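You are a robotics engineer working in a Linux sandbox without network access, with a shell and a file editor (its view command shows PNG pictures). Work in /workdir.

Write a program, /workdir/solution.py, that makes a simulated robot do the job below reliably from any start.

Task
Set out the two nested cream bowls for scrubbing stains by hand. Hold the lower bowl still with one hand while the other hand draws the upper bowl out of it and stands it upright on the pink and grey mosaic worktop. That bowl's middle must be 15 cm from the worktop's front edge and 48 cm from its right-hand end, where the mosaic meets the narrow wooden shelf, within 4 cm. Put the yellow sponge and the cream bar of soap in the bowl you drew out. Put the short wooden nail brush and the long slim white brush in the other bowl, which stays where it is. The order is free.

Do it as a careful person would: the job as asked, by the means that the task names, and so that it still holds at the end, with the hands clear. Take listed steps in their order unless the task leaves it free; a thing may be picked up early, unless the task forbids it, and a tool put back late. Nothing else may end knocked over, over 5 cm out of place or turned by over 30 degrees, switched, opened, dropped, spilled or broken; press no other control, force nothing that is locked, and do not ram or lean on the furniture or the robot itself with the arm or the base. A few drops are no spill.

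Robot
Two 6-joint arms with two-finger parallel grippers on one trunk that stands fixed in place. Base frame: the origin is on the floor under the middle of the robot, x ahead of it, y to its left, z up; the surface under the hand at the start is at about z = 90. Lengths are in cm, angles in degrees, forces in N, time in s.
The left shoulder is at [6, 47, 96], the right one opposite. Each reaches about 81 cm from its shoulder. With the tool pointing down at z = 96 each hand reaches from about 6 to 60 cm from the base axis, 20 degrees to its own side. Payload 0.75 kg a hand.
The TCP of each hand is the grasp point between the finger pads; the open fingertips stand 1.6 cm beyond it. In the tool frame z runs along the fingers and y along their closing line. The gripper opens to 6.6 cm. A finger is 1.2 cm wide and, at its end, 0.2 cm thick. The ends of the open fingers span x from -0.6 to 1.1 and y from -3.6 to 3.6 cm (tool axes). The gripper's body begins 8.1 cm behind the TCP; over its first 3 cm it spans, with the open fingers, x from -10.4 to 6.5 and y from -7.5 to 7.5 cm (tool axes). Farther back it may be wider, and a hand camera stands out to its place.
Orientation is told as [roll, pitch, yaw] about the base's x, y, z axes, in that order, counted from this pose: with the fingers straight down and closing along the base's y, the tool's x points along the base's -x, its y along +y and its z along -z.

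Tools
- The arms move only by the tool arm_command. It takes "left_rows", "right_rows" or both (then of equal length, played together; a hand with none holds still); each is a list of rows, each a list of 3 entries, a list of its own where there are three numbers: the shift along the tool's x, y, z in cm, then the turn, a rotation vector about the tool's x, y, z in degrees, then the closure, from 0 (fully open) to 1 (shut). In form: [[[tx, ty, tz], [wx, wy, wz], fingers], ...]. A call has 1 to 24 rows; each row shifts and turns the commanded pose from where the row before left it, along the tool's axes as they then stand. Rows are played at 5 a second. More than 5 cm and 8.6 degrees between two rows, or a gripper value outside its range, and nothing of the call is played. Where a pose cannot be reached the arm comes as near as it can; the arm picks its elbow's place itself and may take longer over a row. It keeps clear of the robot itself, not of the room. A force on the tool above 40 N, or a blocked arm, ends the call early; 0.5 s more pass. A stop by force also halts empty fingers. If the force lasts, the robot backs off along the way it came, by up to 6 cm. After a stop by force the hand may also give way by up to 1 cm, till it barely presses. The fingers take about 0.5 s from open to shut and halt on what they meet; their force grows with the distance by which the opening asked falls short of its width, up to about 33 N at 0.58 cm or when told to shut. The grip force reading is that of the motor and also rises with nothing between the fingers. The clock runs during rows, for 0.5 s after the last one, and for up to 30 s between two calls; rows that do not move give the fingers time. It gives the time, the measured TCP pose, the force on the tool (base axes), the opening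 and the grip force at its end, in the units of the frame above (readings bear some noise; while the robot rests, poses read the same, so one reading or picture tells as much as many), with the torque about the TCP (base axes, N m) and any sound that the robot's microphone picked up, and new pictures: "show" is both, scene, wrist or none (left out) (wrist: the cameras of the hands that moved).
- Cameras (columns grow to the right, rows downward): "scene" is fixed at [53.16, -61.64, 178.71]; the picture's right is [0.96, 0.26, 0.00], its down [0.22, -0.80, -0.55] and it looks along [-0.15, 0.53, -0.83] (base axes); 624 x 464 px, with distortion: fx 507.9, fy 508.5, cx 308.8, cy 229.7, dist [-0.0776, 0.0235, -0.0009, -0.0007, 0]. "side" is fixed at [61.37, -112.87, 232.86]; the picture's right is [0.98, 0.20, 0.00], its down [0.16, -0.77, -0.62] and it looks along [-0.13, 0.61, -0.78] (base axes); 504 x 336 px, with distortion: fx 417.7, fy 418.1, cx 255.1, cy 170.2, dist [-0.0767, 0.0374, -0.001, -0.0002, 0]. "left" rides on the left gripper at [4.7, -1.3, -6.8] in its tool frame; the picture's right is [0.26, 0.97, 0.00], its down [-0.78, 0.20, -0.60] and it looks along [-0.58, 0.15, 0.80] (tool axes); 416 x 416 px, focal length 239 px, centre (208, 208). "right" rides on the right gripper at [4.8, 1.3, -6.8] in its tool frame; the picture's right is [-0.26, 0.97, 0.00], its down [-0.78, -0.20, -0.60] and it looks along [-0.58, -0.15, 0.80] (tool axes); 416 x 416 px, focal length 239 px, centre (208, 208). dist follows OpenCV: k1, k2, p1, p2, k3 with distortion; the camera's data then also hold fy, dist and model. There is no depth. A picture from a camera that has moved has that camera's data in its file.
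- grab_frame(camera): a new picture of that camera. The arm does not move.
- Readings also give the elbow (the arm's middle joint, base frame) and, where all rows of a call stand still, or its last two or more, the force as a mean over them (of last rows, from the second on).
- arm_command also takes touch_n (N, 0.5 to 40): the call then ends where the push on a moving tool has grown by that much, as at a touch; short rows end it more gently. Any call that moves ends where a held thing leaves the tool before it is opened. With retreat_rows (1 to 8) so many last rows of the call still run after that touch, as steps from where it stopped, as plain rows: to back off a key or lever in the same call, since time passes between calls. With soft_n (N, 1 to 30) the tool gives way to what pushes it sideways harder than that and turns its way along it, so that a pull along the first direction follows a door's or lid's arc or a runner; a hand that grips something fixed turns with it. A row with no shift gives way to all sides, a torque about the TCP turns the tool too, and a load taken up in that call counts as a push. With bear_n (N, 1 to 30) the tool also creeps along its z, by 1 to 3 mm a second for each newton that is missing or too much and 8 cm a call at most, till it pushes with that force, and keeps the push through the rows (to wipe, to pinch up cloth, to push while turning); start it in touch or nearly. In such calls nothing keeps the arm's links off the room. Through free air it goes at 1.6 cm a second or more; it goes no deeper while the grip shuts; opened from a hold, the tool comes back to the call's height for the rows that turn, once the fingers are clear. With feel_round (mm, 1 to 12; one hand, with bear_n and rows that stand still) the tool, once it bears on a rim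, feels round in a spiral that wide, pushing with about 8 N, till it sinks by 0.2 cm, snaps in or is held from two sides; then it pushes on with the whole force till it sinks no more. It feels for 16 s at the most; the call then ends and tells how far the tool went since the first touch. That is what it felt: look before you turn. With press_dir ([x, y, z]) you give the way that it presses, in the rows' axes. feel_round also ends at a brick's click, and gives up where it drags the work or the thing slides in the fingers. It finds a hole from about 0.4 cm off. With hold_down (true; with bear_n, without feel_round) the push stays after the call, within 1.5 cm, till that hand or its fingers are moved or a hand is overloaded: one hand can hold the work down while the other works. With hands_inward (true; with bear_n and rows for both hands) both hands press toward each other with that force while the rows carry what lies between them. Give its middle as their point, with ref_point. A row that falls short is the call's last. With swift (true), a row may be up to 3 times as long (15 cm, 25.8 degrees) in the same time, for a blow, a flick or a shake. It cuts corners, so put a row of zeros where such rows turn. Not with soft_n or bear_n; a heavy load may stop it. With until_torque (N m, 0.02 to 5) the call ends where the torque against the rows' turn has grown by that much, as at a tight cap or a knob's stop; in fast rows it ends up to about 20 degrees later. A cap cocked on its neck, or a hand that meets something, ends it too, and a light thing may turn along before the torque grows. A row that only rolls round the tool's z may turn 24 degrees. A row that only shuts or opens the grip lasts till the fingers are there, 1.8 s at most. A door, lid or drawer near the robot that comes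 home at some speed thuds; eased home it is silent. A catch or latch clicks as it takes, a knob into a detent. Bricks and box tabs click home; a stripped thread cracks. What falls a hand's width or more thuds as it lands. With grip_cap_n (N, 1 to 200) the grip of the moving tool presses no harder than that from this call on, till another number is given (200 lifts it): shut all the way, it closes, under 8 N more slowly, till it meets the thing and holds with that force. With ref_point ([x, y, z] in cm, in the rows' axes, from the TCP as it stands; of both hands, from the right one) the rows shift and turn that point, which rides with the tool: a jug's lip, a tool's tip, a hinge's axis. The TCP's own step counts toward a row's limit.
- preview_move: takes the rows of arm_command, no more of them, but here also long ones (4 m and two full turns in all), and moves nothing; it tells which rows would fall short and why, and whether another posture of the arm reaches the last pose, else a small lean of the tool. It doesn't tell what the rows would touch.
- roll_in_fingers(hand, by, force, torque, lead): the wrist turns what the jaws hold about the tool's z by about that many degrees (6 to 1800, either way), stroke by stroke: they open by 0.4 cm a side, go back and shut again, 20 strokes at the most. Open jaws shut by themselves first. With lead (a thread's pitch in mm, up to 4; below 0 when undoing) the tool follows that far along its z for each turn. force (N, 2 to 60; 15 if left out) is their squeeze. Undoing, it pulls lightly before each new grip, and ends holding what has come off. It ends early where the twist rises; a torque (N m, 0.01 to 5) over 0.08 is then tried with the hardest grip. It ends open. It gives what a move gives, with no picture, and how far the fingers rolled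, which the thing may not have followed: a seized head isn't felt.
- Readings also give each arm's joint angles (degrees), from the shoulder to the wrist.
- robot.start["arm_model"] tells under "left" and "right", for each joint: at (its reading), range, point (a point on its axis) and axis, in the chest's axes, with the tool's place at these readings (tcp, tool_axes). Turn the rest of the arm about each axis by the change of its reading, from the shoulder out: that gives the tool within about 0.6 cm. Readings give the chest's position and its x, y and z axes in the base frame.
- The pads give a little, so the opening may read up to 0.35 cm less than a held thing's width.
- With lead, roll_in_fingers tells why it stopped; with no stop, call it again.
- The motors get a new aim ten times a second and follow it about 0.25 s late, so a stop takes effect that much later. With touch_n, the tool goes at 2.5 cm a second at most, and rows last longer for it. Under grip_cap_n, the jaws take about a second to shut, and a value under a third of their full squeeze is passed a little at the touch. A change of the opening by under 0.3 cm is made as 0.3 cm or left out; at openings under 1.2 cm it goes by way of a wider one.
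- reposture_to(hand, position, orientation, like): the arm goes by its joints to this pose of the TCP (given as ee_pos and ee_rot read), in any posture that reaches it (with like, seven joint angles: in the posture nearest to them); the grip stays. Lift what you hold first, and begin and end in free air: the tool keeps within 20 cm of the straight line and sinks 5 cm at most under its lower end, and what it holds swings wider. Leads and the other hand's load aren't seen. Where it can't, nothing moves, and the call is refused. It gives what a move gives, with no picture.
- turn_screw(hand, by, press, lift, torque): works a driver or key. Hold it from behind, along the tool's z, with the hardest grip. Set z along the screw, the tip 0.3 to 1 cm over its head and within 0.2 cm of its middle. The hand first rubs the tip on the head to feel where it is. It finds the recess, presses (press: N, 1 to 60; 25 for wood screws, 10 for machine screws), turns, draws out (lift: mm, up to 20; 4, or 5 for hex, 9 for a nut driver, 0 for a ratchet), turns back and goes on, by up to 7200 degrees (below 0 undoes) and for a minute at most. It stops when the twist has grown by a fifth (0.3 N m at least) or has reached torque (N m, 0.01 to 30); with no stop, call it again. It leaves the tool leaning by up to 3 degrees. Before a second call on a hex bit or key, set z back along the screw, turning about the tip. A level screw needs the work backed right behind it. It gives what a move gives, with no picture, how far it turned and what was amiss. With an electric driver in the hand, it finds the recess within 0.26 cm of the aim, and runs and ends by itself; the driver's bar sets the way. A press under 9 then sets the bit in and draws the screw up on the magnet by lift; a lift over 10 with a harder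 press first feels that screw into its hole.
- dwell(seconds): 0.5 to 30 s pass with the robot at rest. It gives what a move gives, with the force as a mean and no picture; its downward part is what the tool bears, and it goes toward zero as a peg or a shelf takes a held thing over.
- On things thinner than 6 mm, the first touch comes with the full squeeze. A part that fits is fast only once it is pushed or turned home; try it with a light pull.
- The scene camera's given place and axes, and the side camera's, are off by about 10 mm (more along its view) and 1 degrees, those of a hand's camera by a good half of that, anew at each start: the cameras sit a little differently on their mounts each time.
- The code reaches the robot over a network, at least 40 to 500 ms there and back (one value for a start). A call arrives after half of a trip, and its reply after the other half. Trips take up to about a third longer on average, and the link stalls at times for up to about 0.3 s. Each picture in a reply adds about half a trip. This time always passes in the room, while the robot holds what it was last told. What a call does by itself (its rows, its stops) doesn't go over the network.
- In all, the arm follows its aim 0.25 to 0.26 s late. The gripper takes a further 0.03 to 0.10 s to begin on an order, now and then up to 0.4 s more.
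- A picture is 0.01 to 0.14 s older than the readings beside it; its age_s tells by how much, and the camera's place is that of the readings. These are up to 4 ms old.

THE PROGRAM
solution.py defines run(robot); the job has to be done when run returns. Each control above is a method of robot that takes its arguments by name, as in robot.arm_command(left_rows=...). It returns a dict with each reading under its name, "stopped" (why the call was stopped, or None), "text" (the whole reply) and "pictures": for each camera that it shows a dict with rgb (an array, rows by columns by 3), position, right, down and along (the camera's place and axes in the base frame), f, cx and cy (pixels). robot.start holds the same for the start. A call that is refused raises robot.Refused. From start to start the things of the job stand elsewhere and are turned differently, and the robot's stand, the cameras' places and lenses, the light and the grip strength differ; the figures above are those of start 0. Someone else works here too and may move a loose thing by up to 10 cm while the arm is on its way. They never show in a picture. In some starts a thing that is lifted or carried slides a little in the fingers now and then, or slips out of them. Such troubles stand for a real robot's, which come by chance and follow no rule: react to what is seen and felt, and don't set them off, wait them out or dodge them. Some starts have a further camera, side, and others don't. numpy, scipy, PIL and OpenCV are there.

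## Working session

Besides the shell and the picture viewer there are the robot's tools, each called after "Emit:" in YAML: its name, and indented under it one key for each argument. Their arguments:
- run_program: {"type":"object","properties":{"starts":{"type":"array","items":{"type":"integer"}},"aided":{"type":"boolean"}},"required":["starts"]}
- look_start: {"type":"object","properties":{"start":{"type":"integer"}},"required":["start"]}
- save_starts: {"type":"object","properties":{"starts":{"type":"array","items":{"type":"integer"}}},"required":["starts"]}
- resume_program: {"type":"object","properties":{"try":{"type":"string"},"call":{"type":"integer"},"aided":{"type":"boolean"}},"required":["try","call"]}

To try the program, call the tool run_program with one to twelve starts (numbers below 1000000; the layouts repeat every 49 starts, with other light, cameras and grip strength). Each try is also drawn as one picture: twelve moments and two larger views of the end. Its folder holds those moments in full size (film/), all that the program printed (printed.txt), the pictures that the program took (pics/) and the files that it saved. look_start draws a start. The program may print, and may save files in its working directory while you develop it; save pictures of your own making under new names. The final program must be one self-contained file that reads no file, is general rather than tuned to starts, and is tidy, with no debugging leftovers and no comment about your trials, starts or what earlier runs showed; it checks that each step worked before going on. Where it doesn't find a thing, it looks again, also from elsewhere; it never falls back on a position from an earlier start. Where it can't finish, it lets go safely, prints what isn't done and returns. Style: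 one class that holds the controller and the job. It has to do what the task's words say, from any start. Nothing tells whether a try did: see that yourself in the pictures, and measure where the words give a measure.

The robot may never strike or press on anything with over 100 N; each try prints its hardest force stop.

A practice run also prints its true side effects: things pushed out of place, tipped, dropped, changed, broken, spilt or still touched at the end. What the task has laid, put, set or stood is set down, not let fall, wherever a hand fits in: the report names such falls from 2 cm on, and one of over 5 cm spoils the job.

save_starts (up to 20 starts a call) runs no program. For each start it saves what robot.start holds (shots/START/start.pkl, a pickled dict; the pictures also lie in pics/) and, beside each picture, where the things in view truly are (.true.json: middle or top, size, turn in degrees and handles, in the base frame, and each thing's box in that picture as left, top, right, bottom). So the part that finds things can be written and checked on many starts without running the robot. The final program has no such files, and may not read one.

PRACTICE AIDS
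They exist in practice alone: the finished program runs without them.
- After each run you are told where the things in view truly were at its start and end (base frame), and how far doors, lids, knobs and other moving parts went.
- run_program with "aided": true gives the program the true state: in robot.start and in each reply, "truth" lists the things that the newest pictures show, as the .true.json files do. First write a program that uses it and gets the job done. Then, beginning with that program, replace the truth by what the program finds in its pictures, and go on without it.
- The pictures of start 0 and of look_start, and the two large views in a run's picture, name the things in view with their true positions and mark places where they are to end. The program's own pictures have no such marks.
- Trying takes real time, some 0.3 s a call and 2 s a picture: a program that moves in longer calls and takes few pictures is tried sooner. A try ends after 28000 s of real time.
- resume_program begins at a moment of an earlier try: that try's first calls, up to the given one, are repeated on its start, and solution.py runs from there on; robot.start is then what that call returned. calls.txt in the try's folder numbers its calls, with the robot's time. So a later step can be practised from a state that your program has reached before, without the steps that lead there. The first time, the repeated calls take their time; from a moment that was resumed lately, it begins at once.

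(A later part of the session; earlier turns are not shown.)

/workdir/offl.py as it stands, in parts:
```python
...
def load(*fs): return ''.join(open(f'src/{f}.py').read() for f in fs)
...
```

```bash
cd /workdir && cat src/d_control.py src/d2_see.py
```

```text
# ---------------------------------------------------------------- the controller

HANDS = ('left', 'right')
DOWN = np.diag([-1.0, 1.0, -1.0])
FULL_WIDTH = 6.6
# How far friction makes the shoulder and the elbow trail their commands, in degrees, and how far the shoulder
# sags for each cm that the elbow stands out.
FRICTION, SAG = np.array([0.97, 0.38]), 0.05
# Directions in which a hand's camera sees past the fingers.
SIGHT_LINES = np.vstack([box_points(np.linspace(-0.75, 0.75, 6), [-0.75, -0.5, -0.25], [1]),
                         box_points([-0.75, 0, 0.75], [0], [1]), box_points([0], [0.25, 0.5, 0.75], [1])])

# Where the hands look from: the fingertips' place, the outward lean and the yaw from the arm's direction.
LOOKOUTS = {'left': [((8, 58, 21), 0, 0), ((7, 60, 19), -15, 30), ((18, 62, 18), 5, -60), ((12, 42, 21), 0, 40)],
            'right': [((9, 8, 21), 0, 0), ((2, 8, 19), -15, -15), ((18, 4, 18), 0, 50), ((10, 26, 21), 0, -50)]}
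HOLD_TILT = 42
GOAL = np.array([15.0, 48.0, 0.0])
# How each thing is taken: the heights of the grip's middle and of the fingertips, the openings, the places along
# the thing, and the force.
GRIPS = {'sponge': (1.6, 0.5, (6.6,), (0, -1.2, 1.2, -2.4, 2.4), 10),
         'soap': (1.1, 0.35, (6.6, 5.8), (0, -1, 1), 20),
         'nail brush': (2.4, 0.9, (6.0, 4.8), (0, -1.2, 1.2), 25),
         'white brush': (1.65, 0.5, (4.0, 3.0, 2.3), (0.8, -0.7, 2.3), 25)}
# How each thing may lie in a bowl: its slopes, and its distances from the bowl's middle. The long brush has to
# lean on the rim, beside the short one.
LAYINGS = {'sponge': ((0, -12, 12), (0,)), 'soap': ((0, -12, 12), (0,)), 'nail brush': ((0, -12, 12), (-0.8, 0.8)),
           'white brush': ((-27, 27), (-4, -3.5, -3, -2.5, 0, 2.5, 3, 3.5, 4))}

# pose and above are the hand's poses at the thing and at the safe height; grip is the hand's pose in the thing's frame.
Grasp = namedtuple('Grasp', 'cost pose opening grip above')
Release = namedtuple('Release', 'cost pose opening spot above')


class Trouble(Exception):
    """A step has failed in a way that the job can't recover from."""


def attitude(lean, yaw):
    """Tool axes: pointing down and turned by yaw, then tilted so that the fingers point along the
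    horizontal vector lean, by its length in degrees."""
    return turn(np.cross(lean, UP)) @ turn(UP * yaw) @ DOWN


def lean_and_yaw(axes, about):
    """The inverse of attitude, with the yaw within half a turn of about."""
    flat = axes[:, 2] * [1, 1, 0]
    lean = flat / max(np.linalg.norm(flat), 1e-9) * np.degrees(np.arctan2(np.linalg.norm(flat), -axes[2, 2]))
    upright = turn(np.cross(lean, UP)).T @ axes @ DOWN
    yaw = np.degrees(np.arctan2(upright[1, 0], upright[0, 0]))
    return lean, (yaw - about + 180) % 360 - 180 + about


class Job:
    """Poses are in the worktop's frame: from the mosaic's front right corner, x to the back, y to the left."""

    def __init__(self, robot):
        self.robot = robot
        self.reply = robot.start
        self.origin, self.axes = np.zeros(3), np.eye(3)
        self.aim, self.sent, self.lead = {}, {}, {}
        self.closure = dict.fromkeys(HANDS, 0.0)
        self.offset = {hand: np.zeros(3) for hand in HANDS}
        self.skew = {hand: np.zeros(3) for hand in HANDS}
        self.located = dict.fromkeys(HANDS, False)
        self.mount, self.mount_fit, self.mount_views = {}, dict.fromkeys(HANDS, 0.0), {hand: [] for hand in HANDS}
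        self.fixed = {}
        self.shoulder, self.links = {}, {}
        self.things, self.holder, self.nested = {}, {}, True
        self.load = dict.fromkeys(HANDS)

    # ------------------------------------------------------------ where the hands are

    def read(self, hand):
        """The fingertips' pose as the motors tell it."""
        axes = Rotation.from_euler('xyz', self.reply[hand + '_ee_rot'], degrees=True).as_matrix() @ DOWN
        place = np.array(self.reply[hand + '_ee_pos']) + axes @ TIP
        return (place - self.origin) @ self.axes, self.axes.T @ axes

    def width(self, hand):
        return self.reply[hand + '_gripper_width']

    def wrist(self, hand, place, axes):
        """From the shoulder to the wrist."""
        return place - axes @ (TIP + UP * self.links[hand][2]) - self.shoulder[hand]

    def skew_axes(self, hand, place, axes):
        """The directions in which the joints' play turns the hand: two level ones and the tool's own."""
        out = unit(self.wrist(hand, place, axes) * [1, 1, 0])
        return np.column_stack([out, np.cross(UP, out), axes[:, 2]])

    def pose(self, hand):
        """The fingertips' pose, corrected by what the hand's camera last showed."""
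        place, axes = self.read(hand)
        return place + self.offset[hand], turn(self.skew_axes(hand, place, axes) @ self.skew[hand]) @ axes

    def as_read(self, hand, place, axes):
        """The reading at which the hand truly has this pose."""
        return place - self.offset[hand], turn(-self.skew_axes(hand, place, axes) @ self.skew[hand]) @ axes

    def arm(self, hand, place, axes):
        """For a pose as read: from the shoulder to the elbow, from there to the wrist, and the joints' axis."""
        upper, fore, _ = self.links[hand]
        wrist = self.wrist(hand, place, axes)
        reach, side = np.linalg.norm(wrist), unit(np.cross(UP, wrist))
        rise = np.arccos(np.clip((upper ** 2 + reach ** 2 - fore ** 2) / (2 * upper * reach), -1, 1))
        elbow = upper * (np.cos(rise) * wrist + np.sin(rise) * np.cross(wrist, side)) / reach
        return elbow, wrist - elbow, side

    def strain(self, hand, place, axes):
        """How awkward a true pose is for the arm: 0 at ease, 1 near the limit of its reach or of its wrist."""
        elbow, forearm, side = self.arm(hand, *self.as_read(hand, place, axes))
        spare = self.links[hand][:2].sum() - np.linalg.norm(elbow + forearm)
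        hinge = np.cross(forearm, axes[:, 2])
        bend = np.degrees(np.arctan2(np.linalg.norm(hinge), forearm @ axes[:, 2])) * np.sign(hinge @ side)
        roll = np.degrees(np.arctan2(hinge @ axes[:, 0], hinge @ axes[:, 1]))
        return max(0, (5 - spare) / 4, (38 - bend) / 18, (bend - 105) / 16, (abs(roll) - 120) / 35)

    def facing(self, hand, place):
        """The direction from the hand's shoulder to a place, in degrees."""
        x, y, _ = place - self.shoulder[hand]
        return np.degrees(np.arctan2(y, x))

    # ------------------------------------------------------------ moving

    def take_aim(self, hand):
        """The robot has set its commanded pose to the measured one."""
        self.aim[hand] = self.sent[hand] = self.read(hand)
        self.lead[hand] = np.zeros(2)

    def row_to(self, hand, place, axes):
        """The row that moves the aim here. The shoulder and the elbow are led on against their friction."""
        arms = [self.arm(hand, *pose) for pose in (self.aim[hand], (place, axes))]
        slopes = np.array([[np.arcsin(-unit(link)[2]) for link in arm[:2]] for arm in arms])
        shoulder, forearm = np.degrees(slopes[1] - slopes[0])
        self.lead[hand] = np.clip(self.lead[hand] + 6 * np.array([shoulder, forearm - shoulder]), -FRICTION, FRICTION)
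        self.aim[hand] = place, axes
        elbow, _, side = arms[1]
        sag = SAG * elbow @ np.cross(side, UP)
        for pivot, lead in ((elbow, self.lead[hand][1]), (0, self.lead[hand][0] - sag)):
            swing, pivot = turn(side * lead), self.shoulder[hand] + pivot
            place, axes = pivot + swing @ (place - pivot), swing @ axes
        last, last_axes = self.sent[hand]
        self.sent[hand] = place, axes
        shift = place - axes @ TIP - (last - last_axes @ TIP)
        return [(shift @ last_axes).tolist(), turn_vector(last_axes.T @ axes).tolist(), self.closure[hand]]

    def rows_to(self, hand, goal, goal_axes, step):
        start, axes = self.aim[hand]
        lean, yaw = lean_and_yaw(axes, self.facing(hand, start))
        goal_lean, goal_yaw = lean_and_yaw(goal_axes, self.facing(hand, goal))
        swing = np.hypot(np.linalg.norm(goal_lean - lean), goal_yaw - yaw)
        count = int(max(np.linalg.norm(goal - start) / step, swing / min(6.0, 3 * step + 1))) + 1
        return [self.row_to(hand, start + share * (goal - start),
                            attitude(lean + share * (goal_lean - lean), yaw + share * (goal_yaw - yaw)))
                for share in np.arange(1, count + 1) / count]

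    def play(self, hand, path, step=3.0, width=None, rest=0, **options):
        """Take the aim through poses as the motors tell them. Returns why the robot stopped early, or None."""
        if width is not None:
            self.closure[hand] = float(np.clip(1 - width / FULL_WIDTH, 0, 1))
        rows = [row for pose in path for row in self.rows_to(hand, *pose, step)]
        rows += [[[0, 0, 0], [0, 0, 0], self.closure[hand]]] * rest
        for first in range(0, len(rows), 24):
            self.reply = self.robot.arm_command(**{hand + '_rows': rows[first:first + 24]}, **options)
            if self.reply['stopped']:
                self.take_aim(hand)
                break
        return self.reply['stopped']

    def move(self, hand, *poses, **options):
        """Go through these true poses."""
        return self.play(hand, [self.as_read(hand, *pose) for pose in poses], **options)

    def nudge(self, hand, place, axes, **options):
        """Go to a true pose nearby, allowing for the lag that the hand has now."""
        now, now_axes = self.pose(hand)
        aim, aim_axes = self.aim[hand]
        return self.play(hand, [(aim + place - now, axes @ now_axes.T @ aim_axes)], **options)

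    def shift(self, hand, by, **options):
        place, axes = self.pose(hand)
        return self.nudge(hand, place + by, axes, **options)

    def lag(self, hand):
        return self.read(hand)[0] - self.aim[hand][0]

    def settle(self, hand, place, axes, tolerance=0.15, step=1.5):
        """Go to a true pose and work off the lag of the soft joints. False if something is in the way."""
        for _ in range(5):
            if np.linalg.norm(place - self.pose(hand)[0]) < tolerance:
                break
            if self.nudge(hand, place, axes, step=step, rest=1) or np.linalg.norm(self.lag(hand)) > 1.4:
                return False
        return np.linalg.norm(place - self.pose(hand)[0]) < max(0.4, tolerance)

    def set_fingers(self, hand, width, rest=2, **options):
        self.play(hand, [], width=width, rest=rest + 1, **options)

    # ------------------------------------------------------------ looking

    def given_view(self, picture):
        axes = np.column_stack([picture['right'], picture['down'], picture['along']])
        return make_view(picture, (np.array(picture['position']) - self.origin) @ self.axes, self.axes.T @ axes)

    def picture(self, camera):
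        return self.robot.grab_frame(camera=camera)['pictures'][camera]

    def look(self, hand):
        """A list with the view of the hand's camera at its true pose, which also corrects the hand's pose.
        The list is empty if the mosaic isn't recognised."""
        picture = self.picture(hand)
        place, axes = self.read(hand)
        if self.mount_fit[hand] < 0.97 and len(self.mount_views[hand]) < 8 and self.width(hand) > FULL_WIDTH - 0.1:
            view = self.given_view(picture)
            self.mount_views[hand].append({**view, 'p': (view['p'] - place) @ axes, 'R': axes.T @ view['R']})
            mount, fit = fit_mount(self.mount_views[hand][-3:], self.width(hand))
            if fit > self.mount_fit[hand]:
                self.mount[hand], self.mount_fit[hand] = mount, fit
        mount = self.mount[hand]
        guess, guess_axes = self.pose(hand)
        view = make_view(picture, guess + guess_axes @ mount['p'], guess_axes @ mount['R'])
        view['hidden'] = finger_mask(mount, self.width(hand))
        view = register(view, view['hidden'] | silhouette(view, self.covers(), 3), 4.5 if self.located[hand] else 9)
        if view is None:
            return []
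        true_axes = view['R'] @ mount['R'].T
        true_place = view['p'] - true_axes @ mount['p']
        if np.linalg.norm(true_place - guess) > (2.0 if self.located[hand] else 4.5):
            return []
        self.offset[hand] = true_place - place
        self.skew[hand] = np.linalg.solve(self.skew_axes(hand, place, axes), turn_vector(true_axes @ axes.T))
        self.located[hand] = True
        return [add_colours(view)]

    def set_up(self):
        """Find the worktop in the fixed cameras' pictures and take its frame."""
        start = self.robot.start
        for name in ('scene', 'side'):
            if name not in start['pictures']:
                continue
            picture = start['pictures'][name]
            if not self.fixed:
                self.origin, self.axes = np.zeros(3), np.eye(3)
                self.origin, self.axes = find_worktop(self.given_view(picture), 90.0)
            given = self.given_view(picture)
            view = register(given, np.zeros(given['rgb'].shape[:2], bool), 3)
            if view is None or view['quality'][1] < 200:
                continue
            if not self.fixed:
                yaw = turn_vector(self.axes @ given['R'] @ view['R'].T)[2]
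                self.axes = turn(UP * yaw * (abs(yaw) > 3))
                self.origin[:2] = (picture['position'] - self.axes @ view['p'])[:2]
            self.fixed[name] = view['p'], view['R']
        if not self.fixed:
            raise Trouble('the mosaic worktop was not found')
        chest, chest_axes = np.array(start['chest position']), np.array(start['chest axes'])
        for hand in HANDS:
            model = start['arm_model'][hand]
            joints = np.array([model['point'][1], model['point'][3], model['point'][5], model['tcp']])
            self.shoulder[hand] = (chest + joints[0] @ chest_axes - self.origin) @ self.axes
            self.links[hand] = np.linalg.norm(np.diff(joints, axis=0), axis=1)
            self.take_aim(hand)

    # ------------------------------------------------------------ keeping track of the things

    def fixed_views(self):
        views = [make_view(self.picture(name), *pose) for name, pose in self.fixed.items()]
        return [add_colours({**view, 'hidden': np.zeros(view['rgb'].shape[:2], bool)}) for view in views]

    def covers(self, *without):
        return [part for name, pose in self.things.items() if name not in without for part in parts_at(name, *pose)]

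    def fit_stack(self, views, place, slid=(0, 0), play=0.02):
        """Update the nested bowls from their outline near this place. The upper one has slid aside by about slid."""
        def pose_of(numbers):
            return [(np.r_[numbers[:2] + share * numbers[2:], 0], np.eye(3)) for share in (0, 1)]

        numbers, share = fit_outline(views, 'stack', pose_of, [*place[:2], *slid], [1, 1, play, play], self.covers(*BOWLS))
        if share > 0.4:
            (lower, axes), (upper, _) = pose_of(numbers)
            self.things.update({'lower bowl': (lower, axes), 'upper bowl': (upper + NEST * UP, axes)})
        return share > 0.4

    def fit_thing(self, name, views, place, yaw):
        """Update a thing from its outline near this place and yaw. What lies in it goes with it."""
        place, yaw, share = fit_lying(views, name, place, yaw, self.covers(name, self.holder.get(name)))
        if share < 0.4:
            return False
        was, was_axes = self.things.get(name, (place, np.eye(3)))
        if name != 'white brush' and heading(yaw) @ was_axes[:, 0] < 0:
            yaw += 180
        self.things[name] = place, turn(UP * yaw)
        for content in self.holder:
            if self.holder[content] == name:
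                self.things[content] = self.things[content][0] + place - was, self.things[content][1]
        return True

    def recognise(self, name, views, reach=None):
        """Update a thing from these views, looking within reach of where it was or else everywhere.
        False if they don't show it."""
        near = self.things[name][0] if reach else None
        if name in BOWLS and self.nested:
            score, place, _ = search(views, 'stack', self.covers(*BOWLS), near, reach)
            return score > 0.35 and self.fit_stack(views, place)
        holder = self.holder.get(name)
        score, place, yaw = search(views, name, self.covers(name, holder), near, reach, near[2] if holder else 0.0)
        return score > 0.35 and self.fit_thing(name, views, place, yaw)

    def look_from(self, hand, place, lean, yaw):
        """The hand's view from a pose that leans outward and is turned from the direction of the arm."""
        facing = self.facing(hand, place)
        self.move(hand, (np.array(place, float), attitude(heading(facing) * lean, facing + yaw)), width=FULL_WIDTH)
        return self.look(hand)

    def find(self, name, views=()):
        """Look for a thing with the fixed cameras and the given views, then from the hands' lookouts as well."""
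        views = list(views)
        if self.recognise(name, views + self.fixed_views(), 12 if name in self.things else None):
            return
        for lookouts in zip(*LOOKOUTS.values()):
            for hand, lookout in zip(HANDS, lookouts):
                if not self.load[hand]:
                    views += self.look_from(hand, *lookout)
            if self.recognise(name, views + self.fixed_views()):
                return
        raise Trouble(f'the {name} was not found')

    def watch_bowl(self, hand, name, play=0.02):
        """Look at a bowl from near by. False if its outline isn't where it was."""
        views, (place, _) = self.look(hand), self.things[name]
        if not self.nested:
            return self.fit_thing(name, views or self.fixed_views(), place, 0)
        lower, upper = (self.things[bowl][0] for bowl in BOWLS)
        return self.fit_stack(views or self.fixed_views(), lower, (upper - lower)[:2], play)

    def survey(self):
        """Learn where the hands truly are, and find all the things."""
        views = []
        for hand in HANDS:
            seen = []
            for lookout in LOOKOUTS[hand]:
                if len(seen) < 2 or self.mount_fit[hand] < 0.8:
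                    seen += self.look_from(hand, *lookout)
            if not seen:
                raise Trouble(f"the {hand} hand's camera doesn't show the worktop")
            views += seen
        views += self.fixed_views()
        for name in ('lower bowl', *SIZES):
            if not self.recognise(name, views):
                self.find(name)
```

```bash
cd /workdir && cat src/e_plan.py src/f_draw.py src/x_dev.py src/x_exp7.py
```

```text
    # ------------------------------------------------------------ planning

    def room(self, points, without=()):
        """The least distance of the points from the things."""
        return min([distance(name, pose, points).min() for name, pose in self.things.items() if name not in without],
                   default=9.0)

    def safe_height(self):
        """At this height hands and loads pass over everything."""
        return max(self.things[name][0][2] for name in BOWLS) + RIM_HEIGHT + 1.8

    def outlook(self, hand, place, axes):
        """The share of the hand camera's free view that the mosaic fills."""
        view = {'p': place + axes @ self.mount[hand]['p'], 'R': axes @ self.mount[hand]['R']}
        ground = on_plane(view, SIGHT_LINES)
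        free = on_mosaic(ground)
        for name in BOWLS:
            middle = self.things[name][0] + 5 * UP
            free &= np.linalg.norm(on_plane(view, SIGHT_LINES, middle[2]) - middle, axis=1) > RIM_RADIUS
        return free.mean()

    def effort(self, hand, place, axes):
        strain = self.strain(hand, place, axes)
        return strain ** 2 + 20 * max(0, strain - 0.75) ** 2

    def crowding(self, pose, width, without):
        """What it costs that a gripper comes near things or the worktop."""
        points = placed(gripper_points(width), pose)
        room = min(self.room(points, without), points[:, 2].min() + 0.7)
        return 4 * max(0, 0.9 - room) ** 2 + 30 * max(0, 0.25 - room)

    def way_out(self, hand, pose, width, name, held_at):
        """The cheapest straight way between a hand's pose and the safe height, with or without the thing that
        lies at held_at: its cost and its upper end."""
        place, axes = pose
        load = placed(SKINS[name], held_at)
        rise = self.safe_height() - min(load[:, 2].min(), placed(gripper_points(width), pose)[:, 2].min())
        ways = []
        for share in (0, 0.5, 1):
            shift = rise * (UP + share * (axes[:, 2] / axes[2, 2] - UP))
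            cost = self.effort(hand, place + shift, axes) / 2
            for part in (0.2, 0.45):
                cost += self.crowding((place + part * shift, axes), width, [name]) / 2
                cost += 4 * max(0, 0.4 - self.room(load + part * shift, [name]))
            ways.append((cost, (place + shift, axes)))
        return min(ways, key=lambda way: way[0])

    def grasps(self, hand, name):
        """Good ways to take a thing by its long sides."""
        size, (height, tip_height, openings, offsets, _) = SIZES[name], GRIPS[name]
        found = []
        for flip, along, across, offset in product((0, 180), range(-60, 61, 10), (0, -8, 8, -16, 16, -24, 24), offsets):
            middle = np.array([offset, np.interp(offset, *HANDLE.T[:2]) * (name == 'white brush'), height])
            lean = np.array([along, across, 0.0])
            axes = attitude(lean, flip)
            lowest = tip_height + 0.5 * abs(axes[2, 0]) + size[1] / 2 * abs(axes[2, 1])
            bite = (height - lowest) / -axes[2, 2]
            pose = placed(middle + bite * axes[:, 2], self.things[name]), self.things[name][1] @ axes
            cost = (along / 60) ** 2 + (across / 16) ** 2 + (offset / 3) ** 2 + self.effort(hand, *pose)
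            if cost < 8:
                square = attitude(lean * [1, 0, 0], flip)
                found.append(Grasp(cost + 8 * max(0, 0.5 - self.outlook(hand, pose[0] + 4 * UP, pose[1])),
                                   pose, openings[0], (middle + bite * square[:, 2], square), None))
        for grasp in sorted(found, key=lambda grasp: grasp.cost)[:150]:
            extra, opening = min((self.crowding(grasp.pose, opening, [name]) + (openings[0] - opening) / 3, opening)
                                 for opening in openings)
            if grasp.cost + extra < 10:
                way_cost, above = self.way_out(hand, grasp.pose, opening, name, self.things[name])
                yield grasp._replace(cost=grasp.cost + extra + way_cost, opening=opening, above=above)

    def resting_height(self, name, points):
        """How far a thing's points have to rise to rest on the others or on the worktop."""
        floor = np.max([top(other, pose, points) for other, pose in self.things.items() if other != name], 0)
        return (floor - points[..., 2]).max(-1)

    def spots_in(self, bowl, name):
        """Poses in which a thing rests in a bowl, each with a cost that grows with the way it may still sink."""
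        pitches, sides = LAYINGS[name]
        spots = []
        for yaw, pitch in product(range(0, 360, 10 if name == 'white brush' else 15), pitches):
            axes = turn(UP * yaw) @ turn([0, pitch, 0])
            middle = axes[:, 2] * SIZES[name][2] / 2
            shifts = box_points(np.arange(-5, 5.1, 0.25) * abs(pitch) / 27 if pitch else [0], sides, [0]).reshape(len(sides), -1, 3)
            places = shifts @ turn(UP * yaw).T + (self.things[bowl][0] - middle) * [1, 1, 0]
            heights = self.resting_height(name, places[:, :, None] + SKINS[name] @ axes.T)
            for row, height in zip(places, heights):
                spots.append((height.min() + middle[2], (row[height.argmin()] + UP * height.min(), axes)))
        lowest = min(height for height, _ in spots)
        return [((height - lowest) ** 2 + (height - lowest), pose) for height, pose in spots if height < lowest + 1.6]

    def spots_aside(self, name):
        """Free places on the worktop near where a thing was."""
        start, axes = self.things[name]
        spots = []
        for shift, yaw in product(box_points(*[np.arange(-15, 16, 3.0)] * 2, [0]), (0, -40, 40)):
            pose = start * [1, 1, 0] + shift, turn(UP * yaw) @ axes
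            points = placed(SKINS[name], pose)
            if (on_mosaic(points, -1).all() and self.room(points, [name]) > 2
                    and np.linalg.norm(points[:, :2] - GOAL[:2], axis=1).min() > RIM_RADIUS + 3):
                spots.append((np.linalg.norm(shift) / 10, pose))
        return spots

    def release(self, hand, name, grip, spots):
        """The best of the spots for a thing in which the hand has the pose grip."""
        width = min(SIZES[name][1] + 0.5, FULL_WIDTH)
        found = []
        for cost, spot in spots:
            pose = placed(grip[0], spot), spot[1] @ grip[1]
            found.append(Release(cost + self.effort(hand, *pose), pose, width, spot, None))
        found = sorted(found, key=lambda option: option.cost)[:40]
        found = sorted((option._replace(cost=option.cost + self.crowding(option.pose, width, [name])
                                        + 4 * max(0, 0.4 - self.outlook(hand, option.pose[0] + 8 * UP, option.pose[1])))
                        for option in found), key=lambda option: option.cost)[:6]
        ways = [self.way_out(hand, option.pose, width, name, option.spot) for option in found]
        return min((option._replace(cost=option.cost + cost, above=above) for option, (cost, above) in zip(found, ways)),
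                   key=lambda option: option.cost)

    def choose_grasp(self, hand, name, spots):
        """The grasp with which a thing is best taken and laid on one of the spots."""
        grasps, tried = [], set()
        for grasp in sorted(self.grasps(hand, name), key=lambda grasp: grasp.cost):
            key = tuple(np.r_[grasp.grip[0][0], grasp.grip[1].ravel()].round(1))
            if key not in tried and len(tried) < 16:
                tried.add(key)
                grasps.append(grasp._replace(cost=grasp.cost + self.release(hand, name, grasp.grip, spots).cost))
        return min(grasps, key=lambda grasp: grasp.cost, default=None)

    # ------------------------------------------------------------ the bowls

    def rim_grasps(self, goal):
        """Ways for the left hand to take the upper bowl by its wall and stand it at the goal."""
        bowl = self.things['upper bowl'][0]
        facing = self.facing('left', bowl)
        for side, tilt, sweep, flip in product(range(-60, 61, 10), (14, 18, 22), range(-36, 37, 12), (-90, 90)):
            out = heading(facing + 180 + side)
            axes = attitude(-out * tilt, facing + 180 + side + flip) @ turn([0, sweep, 0])
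            tip = 7.2 * out + 5.9 * UP + axes[:, 2] * (0.95 - 0.5 * abs(axes[2, 0])) / -axes[2, 2]
            cost = (sweep / 25) ** 2 + ((tilt - 14) / 6) ** 2 + self.effort('left', bowl + tip, axes)
            if cost < 8:
                cost += self.effort('left', bowl + tip + 6 * UP, axes) + self.effort('left', goal + tip + 9 * UP, axes)
                cost += 8 * max(0, 0.45 - self.outlook('left', bowl + tip, axes))
                cost += self.crowding((bowl + tip, axes), 2.6, BOWLS if self.nested else ['upper bowl'])
                yield Grasp(cost, (bowl + tip, axes), 2.6, (tip, axes), (bowl + tip - 5 * axes[:, 2], axes))

    def holds(self):
        """Ways for the right hand to hold the lower bowl's rim: their cost, the outward direction and the tool's axes."""
        bowl = self.things['lower bowl'][0]
        for azimuth, flip in product(range(-170, -49, 10), (-90, 90)):
            out = heading(azimuth)
            axes = attitude(-out * HOLD_TILT, azimuth + flip)
            place = bowl + RIM_RADIUS * out + RIM_HEIGHT * UP
            cost = self.effort('right', place, axes) + self.effort('right', place - 5 * axes[:, 2], axes)
            yield cost + 8 * max(0, 0.45 - self.outlook('right', place, axes)), out, axes

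    def choose_draw(self, goal):
        """The left hand's grasp and the right hand's hold, as far apart as is comfortable."""
        options = []
        for grasp in sorted(self.rim_grasps(goal), key=lambda grasp: grasp.cost)[:25]:
            left = cKDTree(placed(gripper_points(grasp.opening), grasp.pose))
            for cost, out, axes in sorted(self.holds(), key=lambda hold: hold[0])[:8]:
                place = self.things['lower bowl'][0] + RIM_RADIUS * out + RIM_HEIGHT * UP
                gap = left.query(placed(gripper_points(2.0), (place, axes))[::3])[0].min()
                cost += grasp.cost + 2 * (1 + out @ unit(grasp.grip[0] * [1, 1, 0])) + max(0, 7 - gap) ** 2 / 2
                options.append((cost, grasp, out, axes))
        if not options:
            raise Trouble('the bowls are out of reach')
        return min(options, key=lambda option: option[0])[1:]

    def at_rim(self, hold, radius, height):
        """The right hand's pose with its inner fingertip this far from the lower bowl's middle, at this height."""
        out, axes = hold
        across = axes[:, 1] * np.sign(axes[:, 1] @ out)
        return self.things['lower bowl'][0] + radius * out + height * UP + across * self.width('right') / 2, axes

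    def inner_tip(self, hold):
        """The radius and the height of the right hand's inner fingertip."""
        place, axes = self.pose('right')
        tip = place - self.at_rim((hold[0], axes), 0, 0)[0]
        return tip @ hold[0], tip[2]

    def on_rim(self, hold):
        return 6.62 < self.inner_tip(hold)[1] < 6.9

    def press_on_rim(self, hold):
        """Rest the right hand's inner fingertip on the lower bowl's rim, which is felt by its height."""
        radius = 7.32
        for _ in range(5):
            if self.inner_tip(hold)[1] < 7.1:
                self.shift('right', 0.7 * UP, rest=1)
            self.settle('right', *self.at_rim(hold, radius, 7.3), 0.07)
            for height in (7.0, 6.8, 6.6, 6.5):
                self.nudge('right', *self.at_rim(hold, radius, height), rest=1)
                if height < 6.7 and self.inner_tip(hold)[1] > height + 0.17:
                    break
            if self.on_rim(hold):
                return True
            reached, height = self.inner_tip(hold)
            radius = reached + (0.17 if height > RIM_HEIGHT else -0.22)
        return False

    def hold_lower_bowl(self, hold):
        """Slide the upper bowl aside in its play, which uncovers the lower bowl's rim, and press on that."""
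        self.set_fingers('right', 1.4, rest=0)
        self.move('right', self.at_rim(hold, 11, 13))
        if not self.watch_bowl('right', 'lower bowl'):
            return False
        if not (self.settle('right', *self.at_rim(hold, 8.7, 8.2), 0.3) and self.watch_bowl('right', 'lower bowl')):
            return False
        self.settle('right', *self.at_rim(hold, 7.7, 7.55))
        self.settle('right', *self.at_rim(hold, 6.7, 7.5), 0.1, step=0.4)
        self.things['upper bowl'] = self.things['lower bowl'][0] + NEST * UP - 0.4 * hold[0], np.eye(3)
        self.settle('right', *self.at_rim(hold, 7.35, 7.45))
        return self.watch_bowl('right', 'lower bowl', 0.1) and self.press_on_rim(hold)

    def grip_upper_bowl(self, grasp):
        """Take the upper bowl's wall deep between the left hand's fingers."""
        def back(by):
            tip, axes = grasp.grip
            return self.things['upper bowl'][0] + tip - by * axes[:, 2], axes

        self.move('left', back(7), width=grasp.opening)
        lower = self.things['lower bowl']
        if not (self.settle('left', *back(3.2), 0.3) and self.watch_bowl('left', 'upper bowl')):
            return False
        if self.load['right']:
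            self.things['lower bowl'] = lower
        if not (self.settle('left', *back(1.0), 0.2) and self.settle('left', *back(0), 0.1)):
            return False
        self.set_fingers('left', 0, rest=4, grip_cap_n=200)
        return 0.15 < self.width('left') < 0.7

    def tip_upper_bowl(self, hold, angle, rise):
        """Tilt the upper bowl about the far side of the lower one's rim, so that the near side lifts off it."""
        pivot = self.things['lower bowl'][0] - 7.3 * hold[0] + RIM_HEIGHT * UP
        (place, axes), swing = self.pose('left'), turn(np.cross(hold[0], UP) * angle)
        self.nudge('left', pivot + swing @ (place - pivot) + rise * UP, swing @ axes, step=0.4, rest=1)

    def pinch_lower_bowl(self, hold):
        """Ease the upper bowl up till the right hand's inner finger fits in, and take the lower rim between the fingers."""
        for angle, rise in ((12, 0.55), (0, 0.9), (0, 0.9)):
            self.tip_upper_bowl(hold, angle, rise)
            lag = self.lag('right') * [1, 1, 0]
            height = self.inner_tip(hold)[1]
            path = [self.at_rim(hold, *at) for at in ((self.inner_tip(hold)[0], 7.1), (6.8, 7.1), (6.55, 6.65))]
            self.move('right', *[(place - lag, axes) for place, axes in path], step=0.4, rest=1)
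            self.settle('right', *self.at_rim(hold, 6.5, 6.45), 0.2)
            if self.inner_tip(hold)[1] < 6.7:
                self.set_fingers('right', 0, rest=4, grip_cap_n=8)
                if 0.35 < self.width('right') < 1.2:
                    return True
                self.set_fingers('right', 1.4)
            self.settle('right', *self.at_rim(hold, 7.3, 7.4), 0.2)
        return False


import pickle
np.set_printoptions(precision=2,suppress=True,linewidth=220)
class Tap:
    """Development only: records every reply."""
    def __init__(s,robot): s.r=robot; s.start=robot.start; s.Refused=robot.Refused; s.log=[('start',{},robot.start)]
    def __getattr__(s,n):
        def f(**k):
            r=getattr(s.r,n)(**k); s.log.append((n,k,r)); return r
        return f
TN={'sponge':('sponge',90),'soap':('soap bar',90),'nail brush':('nail brush',0),'white brush':('stain brush',90)}
def truth(j):
    T=getattr(j,'T',{}); j.T=T
    for _,_,r in j.robot.log[getattr(j,'Tn',0):]:
        L=r.get('truth',[])
        for t in L:
            if t['name']=='mosaic worktop' and 'o' not in T: T['o']=np.array([t['top'][0]-26,t['top'][1]-34,90])
        B=[t for t in L if t['name']=='cereal bowl']
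        for t in B: T['lower bowl' if (t['centre']-T['o'])[2]<3.9 and (t['centre']-T['o'])[1]<41 else 'upper bowl']=(t['centre']-T['o'],0,t['tilt'])
        for n,(tn,dy) in TN.items():
            for t in L:
                if t['name']==tn: T[n]=(t['centre']-T['o'],t.get('yaw',0)+dy,t.get('tilt',0))
    j.Tn=len(j.robot.log); return T
def mid(j,n):
    p,A=j.things[n]; return p+A[:,2]*(3.4 if n in BOWLS else SIZES[n][2]/2)
def cmp(j,n):
    T=truth(j)
    if n not in T or n not in j.things: return '%s %s'%(n,j.things[n][0] if n in j.things else None)
    c,y,t=T[n]; A=j.things[n][1]; per=360 if n=='white brush' else 180
    if n in BOWLS: return '%s true %s t%d err %s lean %s'%(n[:5],c,t,mid(j,n)-c,np.degrees(A[:2,2]).round(1))
    return '%s true %s t%d err %s %.0f'%(n,c,t,(mid(j,n)-c)@turn(UP*y),(np.degrees(np.arctan2(A[1,0],A[0,0]))-y+per/2)%per-per/2)
def say(j,*a): print(len(j.robot.log)-1,'%.0fs'%j.reply['clock'],*a)
def hand(j,h): return '%s tip %s lag %s w %.2f %.0fN'%(h[0],j.pose(h)[0],j.lag(h),j.width(h),j.reply[h+'_grasp_force'])
def run(robot):
    j=Job(Tap(robot))
    try: go(j)
    finally: pickle.dump(j.robot.log,open('log.pkl','wb')); print('-'*1500)
def go(j):
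    j.set_up(); j.survey()
    for n in j.things: say(j,cmp(j,n))
    g,*hold=j.choose_draw(GOAL); out=hold[0]
    def tell(tag): say(j,tag,'r z',np.array(j.inner_tip(hold)),'lag',j.lag('right'),'w %.2f'%j.width('right'),'|',hand(j,'left'),'\n      ',cmp(j,'lower bowl'),cmp(j,'upper bowl'))
    say(j,'out',out,'grip',g.grip[0],np.degrees(np.arcsin(g.grip[1][2])))
    ok=j.hold_lower_bowl(hold); tell('hold %s'%ok); j.load['right']='lower bowl'
    if not ok: return
    ok=j.grip_upper_bowl(g); j.look('right'); tell('grip %s'%ok)
    if not ok: return
    if not j.on_rim(hold): j.watch_bowl('right','lower bowl',.1); ok=j.press_on_rim(hold); tell('press again %s'%ok)
    old=j.tip_upper_bowl
    def tip(*a): old(*a); j.picture('right'); tell('tipped')
    j.tip_upper_bowl=tip
    ok=j.pinch_lower_bowl(hold); j.look('right'); tell('pinch %s'%ok)
    p,A=j.pose('left'); S=turn(np.cross(out,UP)*-7)
    j.nudge('left',p+UP*3,A,step=.6); j.picture('right'); tell('draw')
    j.nudge('left',p+UP*7,S@A,step=.8); j.picture('right'); j.look('left'); tell('draw'); say(j,np.degrees((j.pose('left')[1]@g.grip[1].T)[:2,2]))
```

```bash
cd /workdir && for s in 0 4 14 1; do echo "== $s"; grep -v '^---' runs/013_start$s/printed.txt | cut -c1-260; done; ls runs/013_start4/pics; cat replay.py grid.py
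```

```text
== 0
10 12s lower true [14.7 29.   3.4] t0 err [-0.02  0.13 -0.  ] lean [0. 0.]
10 12s upper true [14.7 29.   5.9] t0 err [-0.01  0.13 -0.  ] lean [0. 0.]
10 12s sponge true [28.  46.5  1.4] t0 err [-0.38  0.1  -0.  ] -4
10 12s soap true [11.7 65.9  1. ] t0 err [ 0.11 -0.02  0.  ] 2
10 12s nail brush true [15.6  4.9  1.7] t0 err [-0.12 -0.02 -0.  ] 0
10 12s white brush true [24.8 10.4  1.3] t0 err [ 0.01 -0.04  0.  ] -0
10 12s out [ 0.5  -0.87  0.  ] grip [-3.55  5.99  4.95] [ -0. -14. -76.]
36 46s hold True r z [7.32 6.75] lag [-0.11 -0.03  0.89] w 1.38 | l tip [ 7.18 59.89 18.73] lag [ 0.2 -0.3 -0.2] w 6.60 0N 
       lower true [14.7 29.   3.4] t0 err [ 0.11  0.09 -0.  ] lean [0. 0.] upper true [14.5 29.3  5.9] t0 err [ 0.14  0.22 -0.  ] lean [0. 0.]
52 66s grip True r z [7.23 6.75] lag [-0.12  0.06  0.86] w 1.40 | l tip [10.95 35.17  7.41] lag [ 0.01  0.19 -0.27] w 0.33 33N 
       lower true [14.6 29.1  3.4] t0 err [ 0.21 -0.01 -0.  ] lean [0. 0.] upper true [14.4 29.4  5.9] t0 err [ 0.04 -0.09 -0.  ] lean [0. 0.]
54 68s tipped r z [7.19 6.76] lag [-0.13  0.08  0.86] w 1.43 | l tip [10.97 35.27  7.33] lag [ 0.1   0.18 -0.91] w 0.30 33N 
       lower true [14.6 29.1  3.4] t0 err [ 0.21 -0.01 -0.  ] lean [0. 0.] upper true [14.3 29.4  6.8] t8 err [ 0.14 -0.09 -0.9 ] lean [0. 0.]
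65 82s tipped r z [7.31 7.26] lag [ 0.05 -0.1   0.08] w 1.35 | l tip [10.79 35.39  8.06] lag [-0.09  0.3  -1.08] w 0.30 33N 
       lower true [14.4 29.4  3.4] t0 err [ 0.41 -0.31 -0.  ] lean [0. 0.] upper true [14.1 29.5  7.4] t7 err [ 0.34 -0.19 -1.5 ] lean [0. 0.]
69 88s pinch True r z [6.6  6.23] lag [-0.06 -0.07  0.39] w 0.52 | l tip [10.84 35.31  8.37] lag [-0.03  0.22 -0.77] w 0.30 33N 
       lower true [14.6 29.3  3.6] t3 err [ 0.21 -0.21 -0.2 ] lean [0. 0.] upper true [14.2 29.4  7.8] t7 err [ 0.24 -0.09 -1.9 ] lean [0. 0.]
71 90s draw r z [6.59 6.23] lag [-0.07 -0.06  0.39] w 0.52 | l tip [10.72 35.2  10.84] lag [-0.15  0.11 -1.29] w 0.30 33N 
       lower true [14.6 29.3  3.6] t3 err [ 0.21 -0.21 -0.2 ] lean [0. 0.] upper true [14.  29.3 10.2] t6 err [ 0.44  0.01 -4.3 ] lean [0. 0.]
74 93s draw r z [6.6  6.23] lag [-0.06 -0.06  0.39] w 0.52 | l tip [10.93 35.23 15.87] lag [-0.15  0.04 -0.86] w 0.30 32N 
       lower true [14.6 29.3  3.6] t3 err [ 0.21 -0.21 -0.2 ] lean [0. 0.] upper true [14.2 29.5 14.4] t0 err [ 0.24 -0.19 -8.5 ] lean [0. 0.]
74 93s [-2.65  4.25]
== 4
10 11s lower true [14.4 29.   3.4] t0 err [ 0.01  0.19 -0.  ] lean [0. 0.]
10 11s upper true [14.4 29.   5.9] t0 err [-0.    0.18 -0.  ] lean [0. 0.]
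10 11s sponge true [28.  46.5  1.4] t0 err [-0.48  0.09 -0.  ] -1
10 11s soap true [19.1 64.2  1. ] t0 err [ 0.07  0.19 -0.  ] -1
10 11s nail brush true [30.6 22.5  1.7] t0 err [ 0.24  0.01 -0.  ] -0
10 11s white brush true [21.3  5.   1.3] t0 err [0.21 0.06 0.  ] -1
10 11s out [ 0. -1.  0.] grip [-0.07  6.96  5.14] [ 22.76  18.   -60.32]
13 18s hold False r z [11.33 13.59] lag [-0.02  0.13 -0.2 ] w 1.43 | l tip [ 7.07 59.93 18.93] lag [ 0.2  -0.11 -0.07] w 6.60 0N 
       lower true [14.4 29.   3.4] t0 err [ 0.01  0.19 -0.  ] lean [0. 0.] upper true [14.4 29.   5.9] t0 err [-0.    0.18 -0.  ] lean [0. 0.]
== 14
14 14s lower true [15.3 29.   3.4] t0 err [ 0.    0.22 -0.  ] lean [0. 0.]
14 14s upper true [15.3 29.   5.9] t0 err [ 0.    0.21 -0.  ] lean [0. 0.]
14 14s sponge true [28.  46.5  1.4] t0 err [-0.33  0.19 -0.  ] -3
14 14s soap true [15.  65.9  1. ] t0 err [0.07 0.26 0.  ] 0
14 14s nail brush true [24.6 15.2  1.7] t0 err [ 0.08  0.16 -0.  ] 0
14 14s white brush true [13.8  2.6  1.3] t0 err [0.09 0.26 0.  ] -1
14 14s out [ 0. -1.  0.] grip [-1.88  6.71  4.95] [  0. -14. -76.]
18 22s hold False r z [10.5   6.14] lag [-11.02 -15.43  -2.1 ] w 1.41 | l tip [ 7.18 59.94 19.27] lag [ 0.16 -0.04  0.01] w 6.59 0N 
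       lower true [15.3 29.   3.4] t0 err [-0.08 -0.22 -0.  ] lean [0. 0.] upper true [15.3 29.   5.9] t0 err [-0.08 -0.22 -0.  ] lean [0. 0.]
== 1
10 12s lower true [15.4 29.   3.4] t0 err [ 0.01  0.2  -0.  ] lean [0. 0.]
10 12s upper true [15.4 29.   5.9] t0 err [ 0.01  0.19 -0.  ] lean [0. 0.]
10 12s sponge true [28.  46.5  1.4] t0 err [-0.34  0.15 -0.  ] -4
10 12s soap true [20. 62.  1.] t0 err [0.08 0.13 0.  ] -2
10 12s nail brush true [20.4 16.   1.7] t0 err [ 0.19 -0.07 -0.  ] -0
10 12s white brush true [14.7  5.9  1.3] t0 err [0.2 0.3 0. ] -1
10 12s out [ 0. -1.  0.] grip [0.51 7.   5.15] [ 23.24  14.   -62.43]
13 19s hold False r z [11.12 13.28] lag [-0.12 -0.17  0.05] w 1.45 | l tip [ 6.88 60.19 18.39] lag [ 0.03 -0.05 -0.27] w 6.60 0N 
       lower true [15.4 29.   3.4] t0 err [ 0.01  0.2  -0.  ] lean [0. 0.] upper true [15.4 29.   5.9] t0 err [ 0.01  0.19 -0.  ] lean [0. 0.]
000_left.json
000_left.png
000_right.json
000_right.png
000_scene.json
000_scene.png
000_side.json
000_side.png
002_left.json
002_left.png
005_left.json
005_left.png
007_right.json
007_right.png
009_right.json
009_right.png
010_scene.json
010_scene.png
011_side.json
011_side.png
015_right.json
015_right.png
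import pickle,sys,io,contextlib,os,numpy as np
class Fake:
    class Refused(Exception): pass
    def __init__(s,L): s.L=L; s.i=0; s.start=L[0][2]
    def __getattr__(s,n):
        def f(**k):
            s.i+=1; assert s.L[s.i][0]==n,(s.i,n,s.L[s.i][0]); return s.L[s.i][2]
        return f
def views(run):
    """Every registration of a run: the guess, the result and the truth."""
    L=pickle.load(open(f'runs/{run}/log.pkl','rb')); G={}; exec(open(f'runs/{run}/solution.py').read(),G)
    F=Fake(L); out=[]; old=G['register']
    w=[t for t in L[0][2]['truth'] if t['name']=='mosaic worktop'][0]['top']; o=np.array([w[0]-26,w[1]-34,90])
    slim=lambda v:None if v is None else {k:(v[k].astype(np.uint8) if k=='rgb' else v[k]) for k in v if k!='log'}
    def register(view,hidden,spread):
        v=old(view,hidden,spread)
        out.append(dict(guess=slim({**view,'hidden':hidden}),view=slim(v),spread=spread,truth=L[F.i][2].get('truth',[]),o=o,n=F.i,hand=L[F.i][1].get('camera','fixed'),run=run))
        return v
    G['register']=register; d=os.getcwd(); os.chdir('/tmp')
    try:
        with contextlib.redirect_stdout(io.StringIO()): G['run'](F)
    except Exception as e: print(run,repr(e))
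    os.chdir(d); return out
if __name__=='__main__':
    for r in sys.argv[1:]:
        V=views(r); print(r,[(v['n'],v['hand'][0],v['view'] and v['view']['quality']) for v in V]); pickle.dump(V,open(f'data/{r}.pkl','wb'))
import sys,cv2,numpy as np
def grid(fs,out,n=4,sc=1.0):
    ims=[]
    for f in fs:
        im=cv2.imread(f); im=cv2.resize(im,None,fx=sc,fy=sc,interpolation=cv2.INTER_CUBIC if sc>1 else cv2.INTER_AREA); cv2.putText(im,f.split('/')[-1][:-4],(5,15),0,0.5,(0,255,255),1); ims.append(im)
    H=max(i.shape[0] for i in ims);W=max(i.shape[1] for i in ims)
    while len(ims)%n: ims.append(np.zeros((H,W,3),np.uint8))
    ims=[np.pad(i,((0,H-i.shape[0]),(0,W-i.shape[1]),(0,0))) for i in ims]
    cv2.imwrite(out,np.vstack([np.hstack(ims[i:i+n]) for i in range(0,len(ims),n)]))
if __name__=='__main__': grid(sys.argv[4:],sys.argv[1],int(sys.argv[2]),float(sys.argv[3]))
```

```bash
cd /workdir && python replay.py 013_start4 013_start1 013_start14; python grid.py v/a.png 3 1.2 runs/013_start4/pics/015_right.png runs/013_start1/pics/015_right.png $(ls runs/013_start14/pics/*right.png | tail -1); python - <<'E'
import pickle,numpy as np
np.set_printoptions(precision=2,suppress=True,linewidth=220)
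L=pickle.load(open('runs/013_start14/log.pkl','rb'))
for i in range(13,len(L)):
    n,k,r=L[i]
    print(i,n,{a:(len(b) if a.endswith('rows') else b) for a,b in k.items()},r['stopped'],r['right_ee_pos'],r['right_ee_rot'],r['right_joint angles'])
    if n=='arm_command': print(r['text'][:700])
print(L[0][2]['arm_model']['right']['range'])
E
```

```text
013_start4 [(0, 'f', (0.9, 1727)), (0, 'f', (0.87, 737)), (2, 'l', (0.89, 1158)), (4, 'l', (0.9, 812)), (6, 'r', (0.91, 1044)), (8, 'r', (0.93, 738)), (13, 'r', (0.9, 337))]
013_start1 [(0, 'f', (0.91, 1726)), (0, 'f', (0.9, 935)), (2, 'l', (0.83, 1152)), (4, 'l', (0.89, 831)), (6, 'r', (0.91, 1215)), (8, 'r', (0.92, 736)), (13, 'r', (0.89, 355))]
013_start14 [(0, 'f', (0.94, 1665)), (0, 'f', (0.92, 1511)), (2, 'l', (0.9, 1036)), (4, 'l', (0.92, 516)), (6, 'r', (0.92, 1046)), (8, 'r', (0.63, 110)), (10, 'r', (0.93, 1003)), (12, 'r', (0.93, 1016)), (17, 'r', (0.91, 293))][ WARN:0@0.012] global loadsave.cpp:275 findDecoder imread_('runs/013_start1/pics/015_right.png'): can't open/read file: check file path/integrity
Traceback (most recent call last):
  File "/workdir/grid.py", line 10, in <module>
    if __name__=='__main__': grid(sys.argv[4:],sys.argv[1],int(sys.argv[2]),float(sys.argv[3]))
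                             ~~~~^^^^^^^^^^^^^^^^^^^^^^^^^^^^^^^^^^^^^^^^^^^^^^^^^^^^^^^^^^^^^^
  File "/workdir/grid.py", line 5, in grid
    im=cv2.imread(f); im=cv2.resize(im,None,fx=sc,fy=sc,interpolation=cv2.INTER_CUBIC if sc>1 else cv2.INTER_AREA); cv2.putText(im,f.split('/')[-1][:-4],(5,15),0,0.5,(0,255,255),1); ims.append(im)
                         ~~~~~~~~~~^^^^^^^^^^^^^^^^^^^^^^^^^^^^^^^^^^^^^^^^^^^^^^^^^^^^^^^^^^^^^^^^^^^^^^^^^^^^^^^
cv2.error: OpenCV(4.12.0) /io/opencv/modules/imgproc/src/resize.cpp:4208: error: (-215:Assertion failed) !ssize.empty() in function 'resize'

Traceback (most recent call last):
  File "<stdin>", line 6, in <module>
KeyError: 'right_ee_pos'
```

View /workdir/v/a.png

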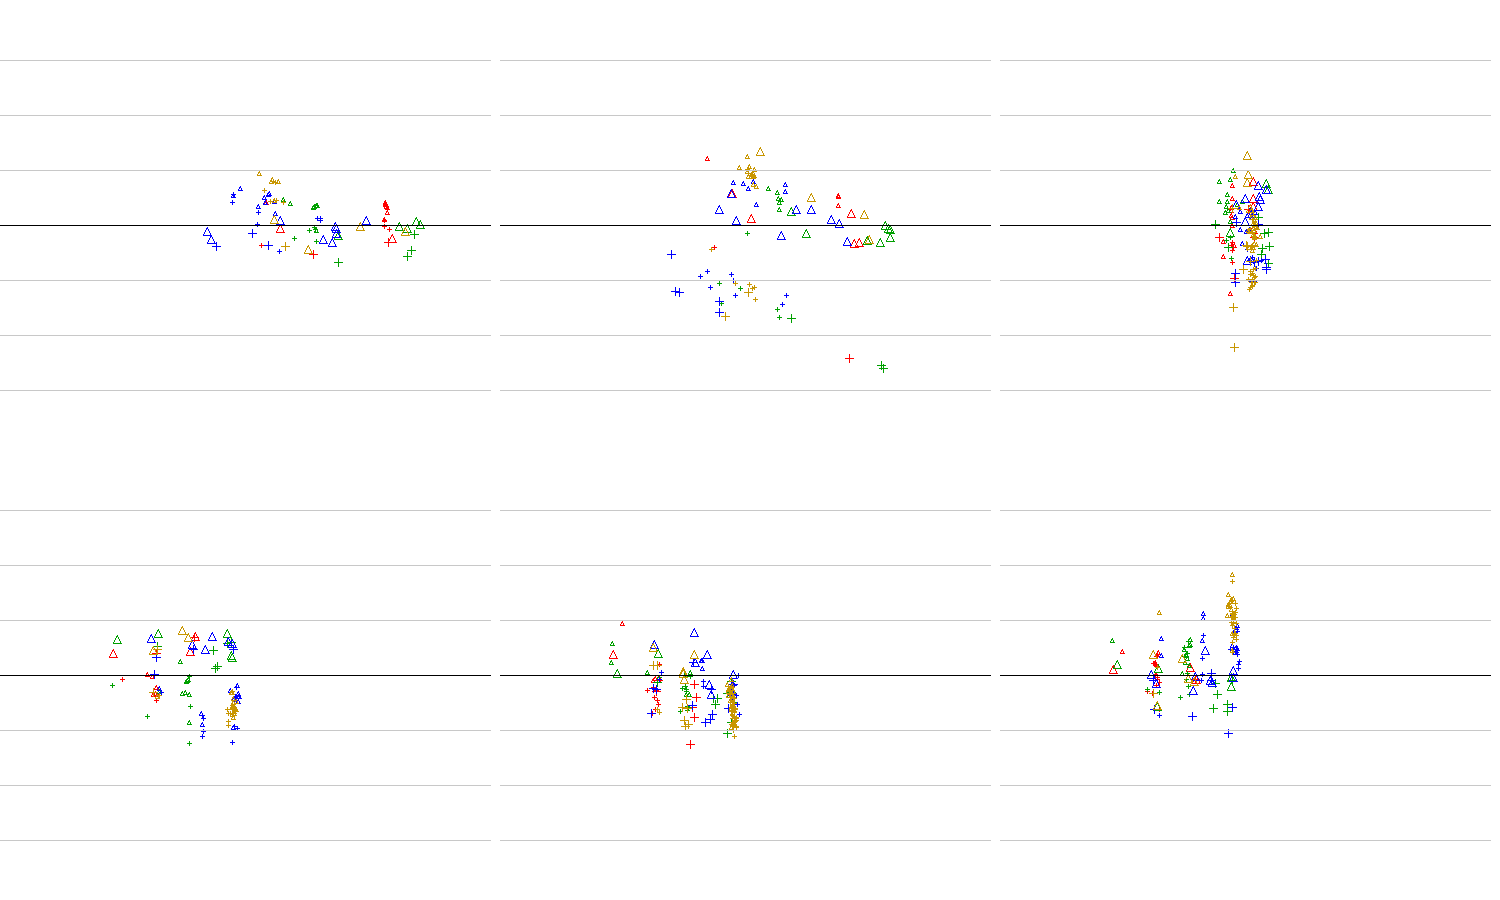

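```bash
cd /workdir && python grid.py v/b.png 3 1.2 $(for s in 4 1 14; do ls runs/013_start$s/pics/*right.png | tail -1; done); python - <<'E'
import pickle,numpy as np
np.set_printoptions(precision=2,suppress=True,linewidth=220)
L=pickle.load(open('runs/013_start14/log.pkl','rb'))
for i in range(13,len(L)):
    n,k,r=L[i]
    if n!='arm_command': print(i,n); continue
    print(i,n,{a:(len(b) if a.endswith('rows') else b) for a,b in k.items()},r['stopped'],r['right_ee_pos'],r['right_ee_rot'],r['right_joint angles'])
    print(r['text'][:300])
print(L[0][2]['arm_model']['right']['range'])
E
```

```text
13 grab_frame
14 grab_frame
15 arm_command {'right_rows': 1} None [39.39, -17.07, 110.54] [-2.8, 11.2, 36.2] [42.5, 33.3, 0.0, 32.5, -1.9, 125.7, 5.1]
clock: 16.9
left_ee_pos: [40.96, 34.54, 110.55]
left_ee_rot: [6.5, 9.4, 14.2]
left_wrist_force: [-5.1, 1.5, -2.1]
left_mean force: [-5.37, 1.2, -2.2]
left_torque: [-0.12, -0.12, -0.02]
left_gripper_width: 6.59
left_grasp_force: 0.0
left_joint angles: [19.7, 11.2, 0.0, 67.6, -0.1, 112.7, 33.3]
left_e
16 arm_command {'right_rows': 8} None [47.77, -22.38, 101.89] [40.2, 12.3, 33.8] [16.9, 40.7, 0.0, 45.6, 38.3, 113.0, -3.1]
clock: 19.0
left_ee_pos: [40.97, 34.54, 110.54]
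left_ee_rot: [6.5, 9.5, 14.3]
left_wrist_force: [-5.5, 1.7, -1.7]
left_torque: [-0.09, -0.13, -0.02]
left_gripper_width: 6.59
left_grasp_force: 0.0
left_joint angles: [19.7, 11.2, 0.0, 67.6, -0.1, 112.7, 33.3]
left_elbow: [16.97, 43.08, 124.31]
right_e
17 grab_frame
18 arm_command {'right_rows': 12} None [39.39, -8.61, 96.88] [41.3, 7.7, 1.7] [35.2, 19.7, 0.0, 90.8, 45.3, 58.5, 15.6]
clock: 22.3
left_ee_pos: [40.98, 34.55, 110.53]
left_ee_rot: [6.5, 9.5, 14.3]
left_wrist_force: [-4.2, 0.9, -0.3]
left_torque: [-0.05, -0.06, -0.06]
left_gripper_width: 6.59
left_grasp_force: 0.0
left_joint angles: [19.7, 11.2, 0.0, 67.5, -0.1, 112.8, 33.3]
left_elbow: [16.97, 43.08, 124.31]
right_e
[[-175.0, 175.0], [-104.0, 70.0], [0.0, 0.0], [2.0, 178.0], [-175.0, 175.0], [-105.0, 126.0], [-175.0, 175.0]]
```

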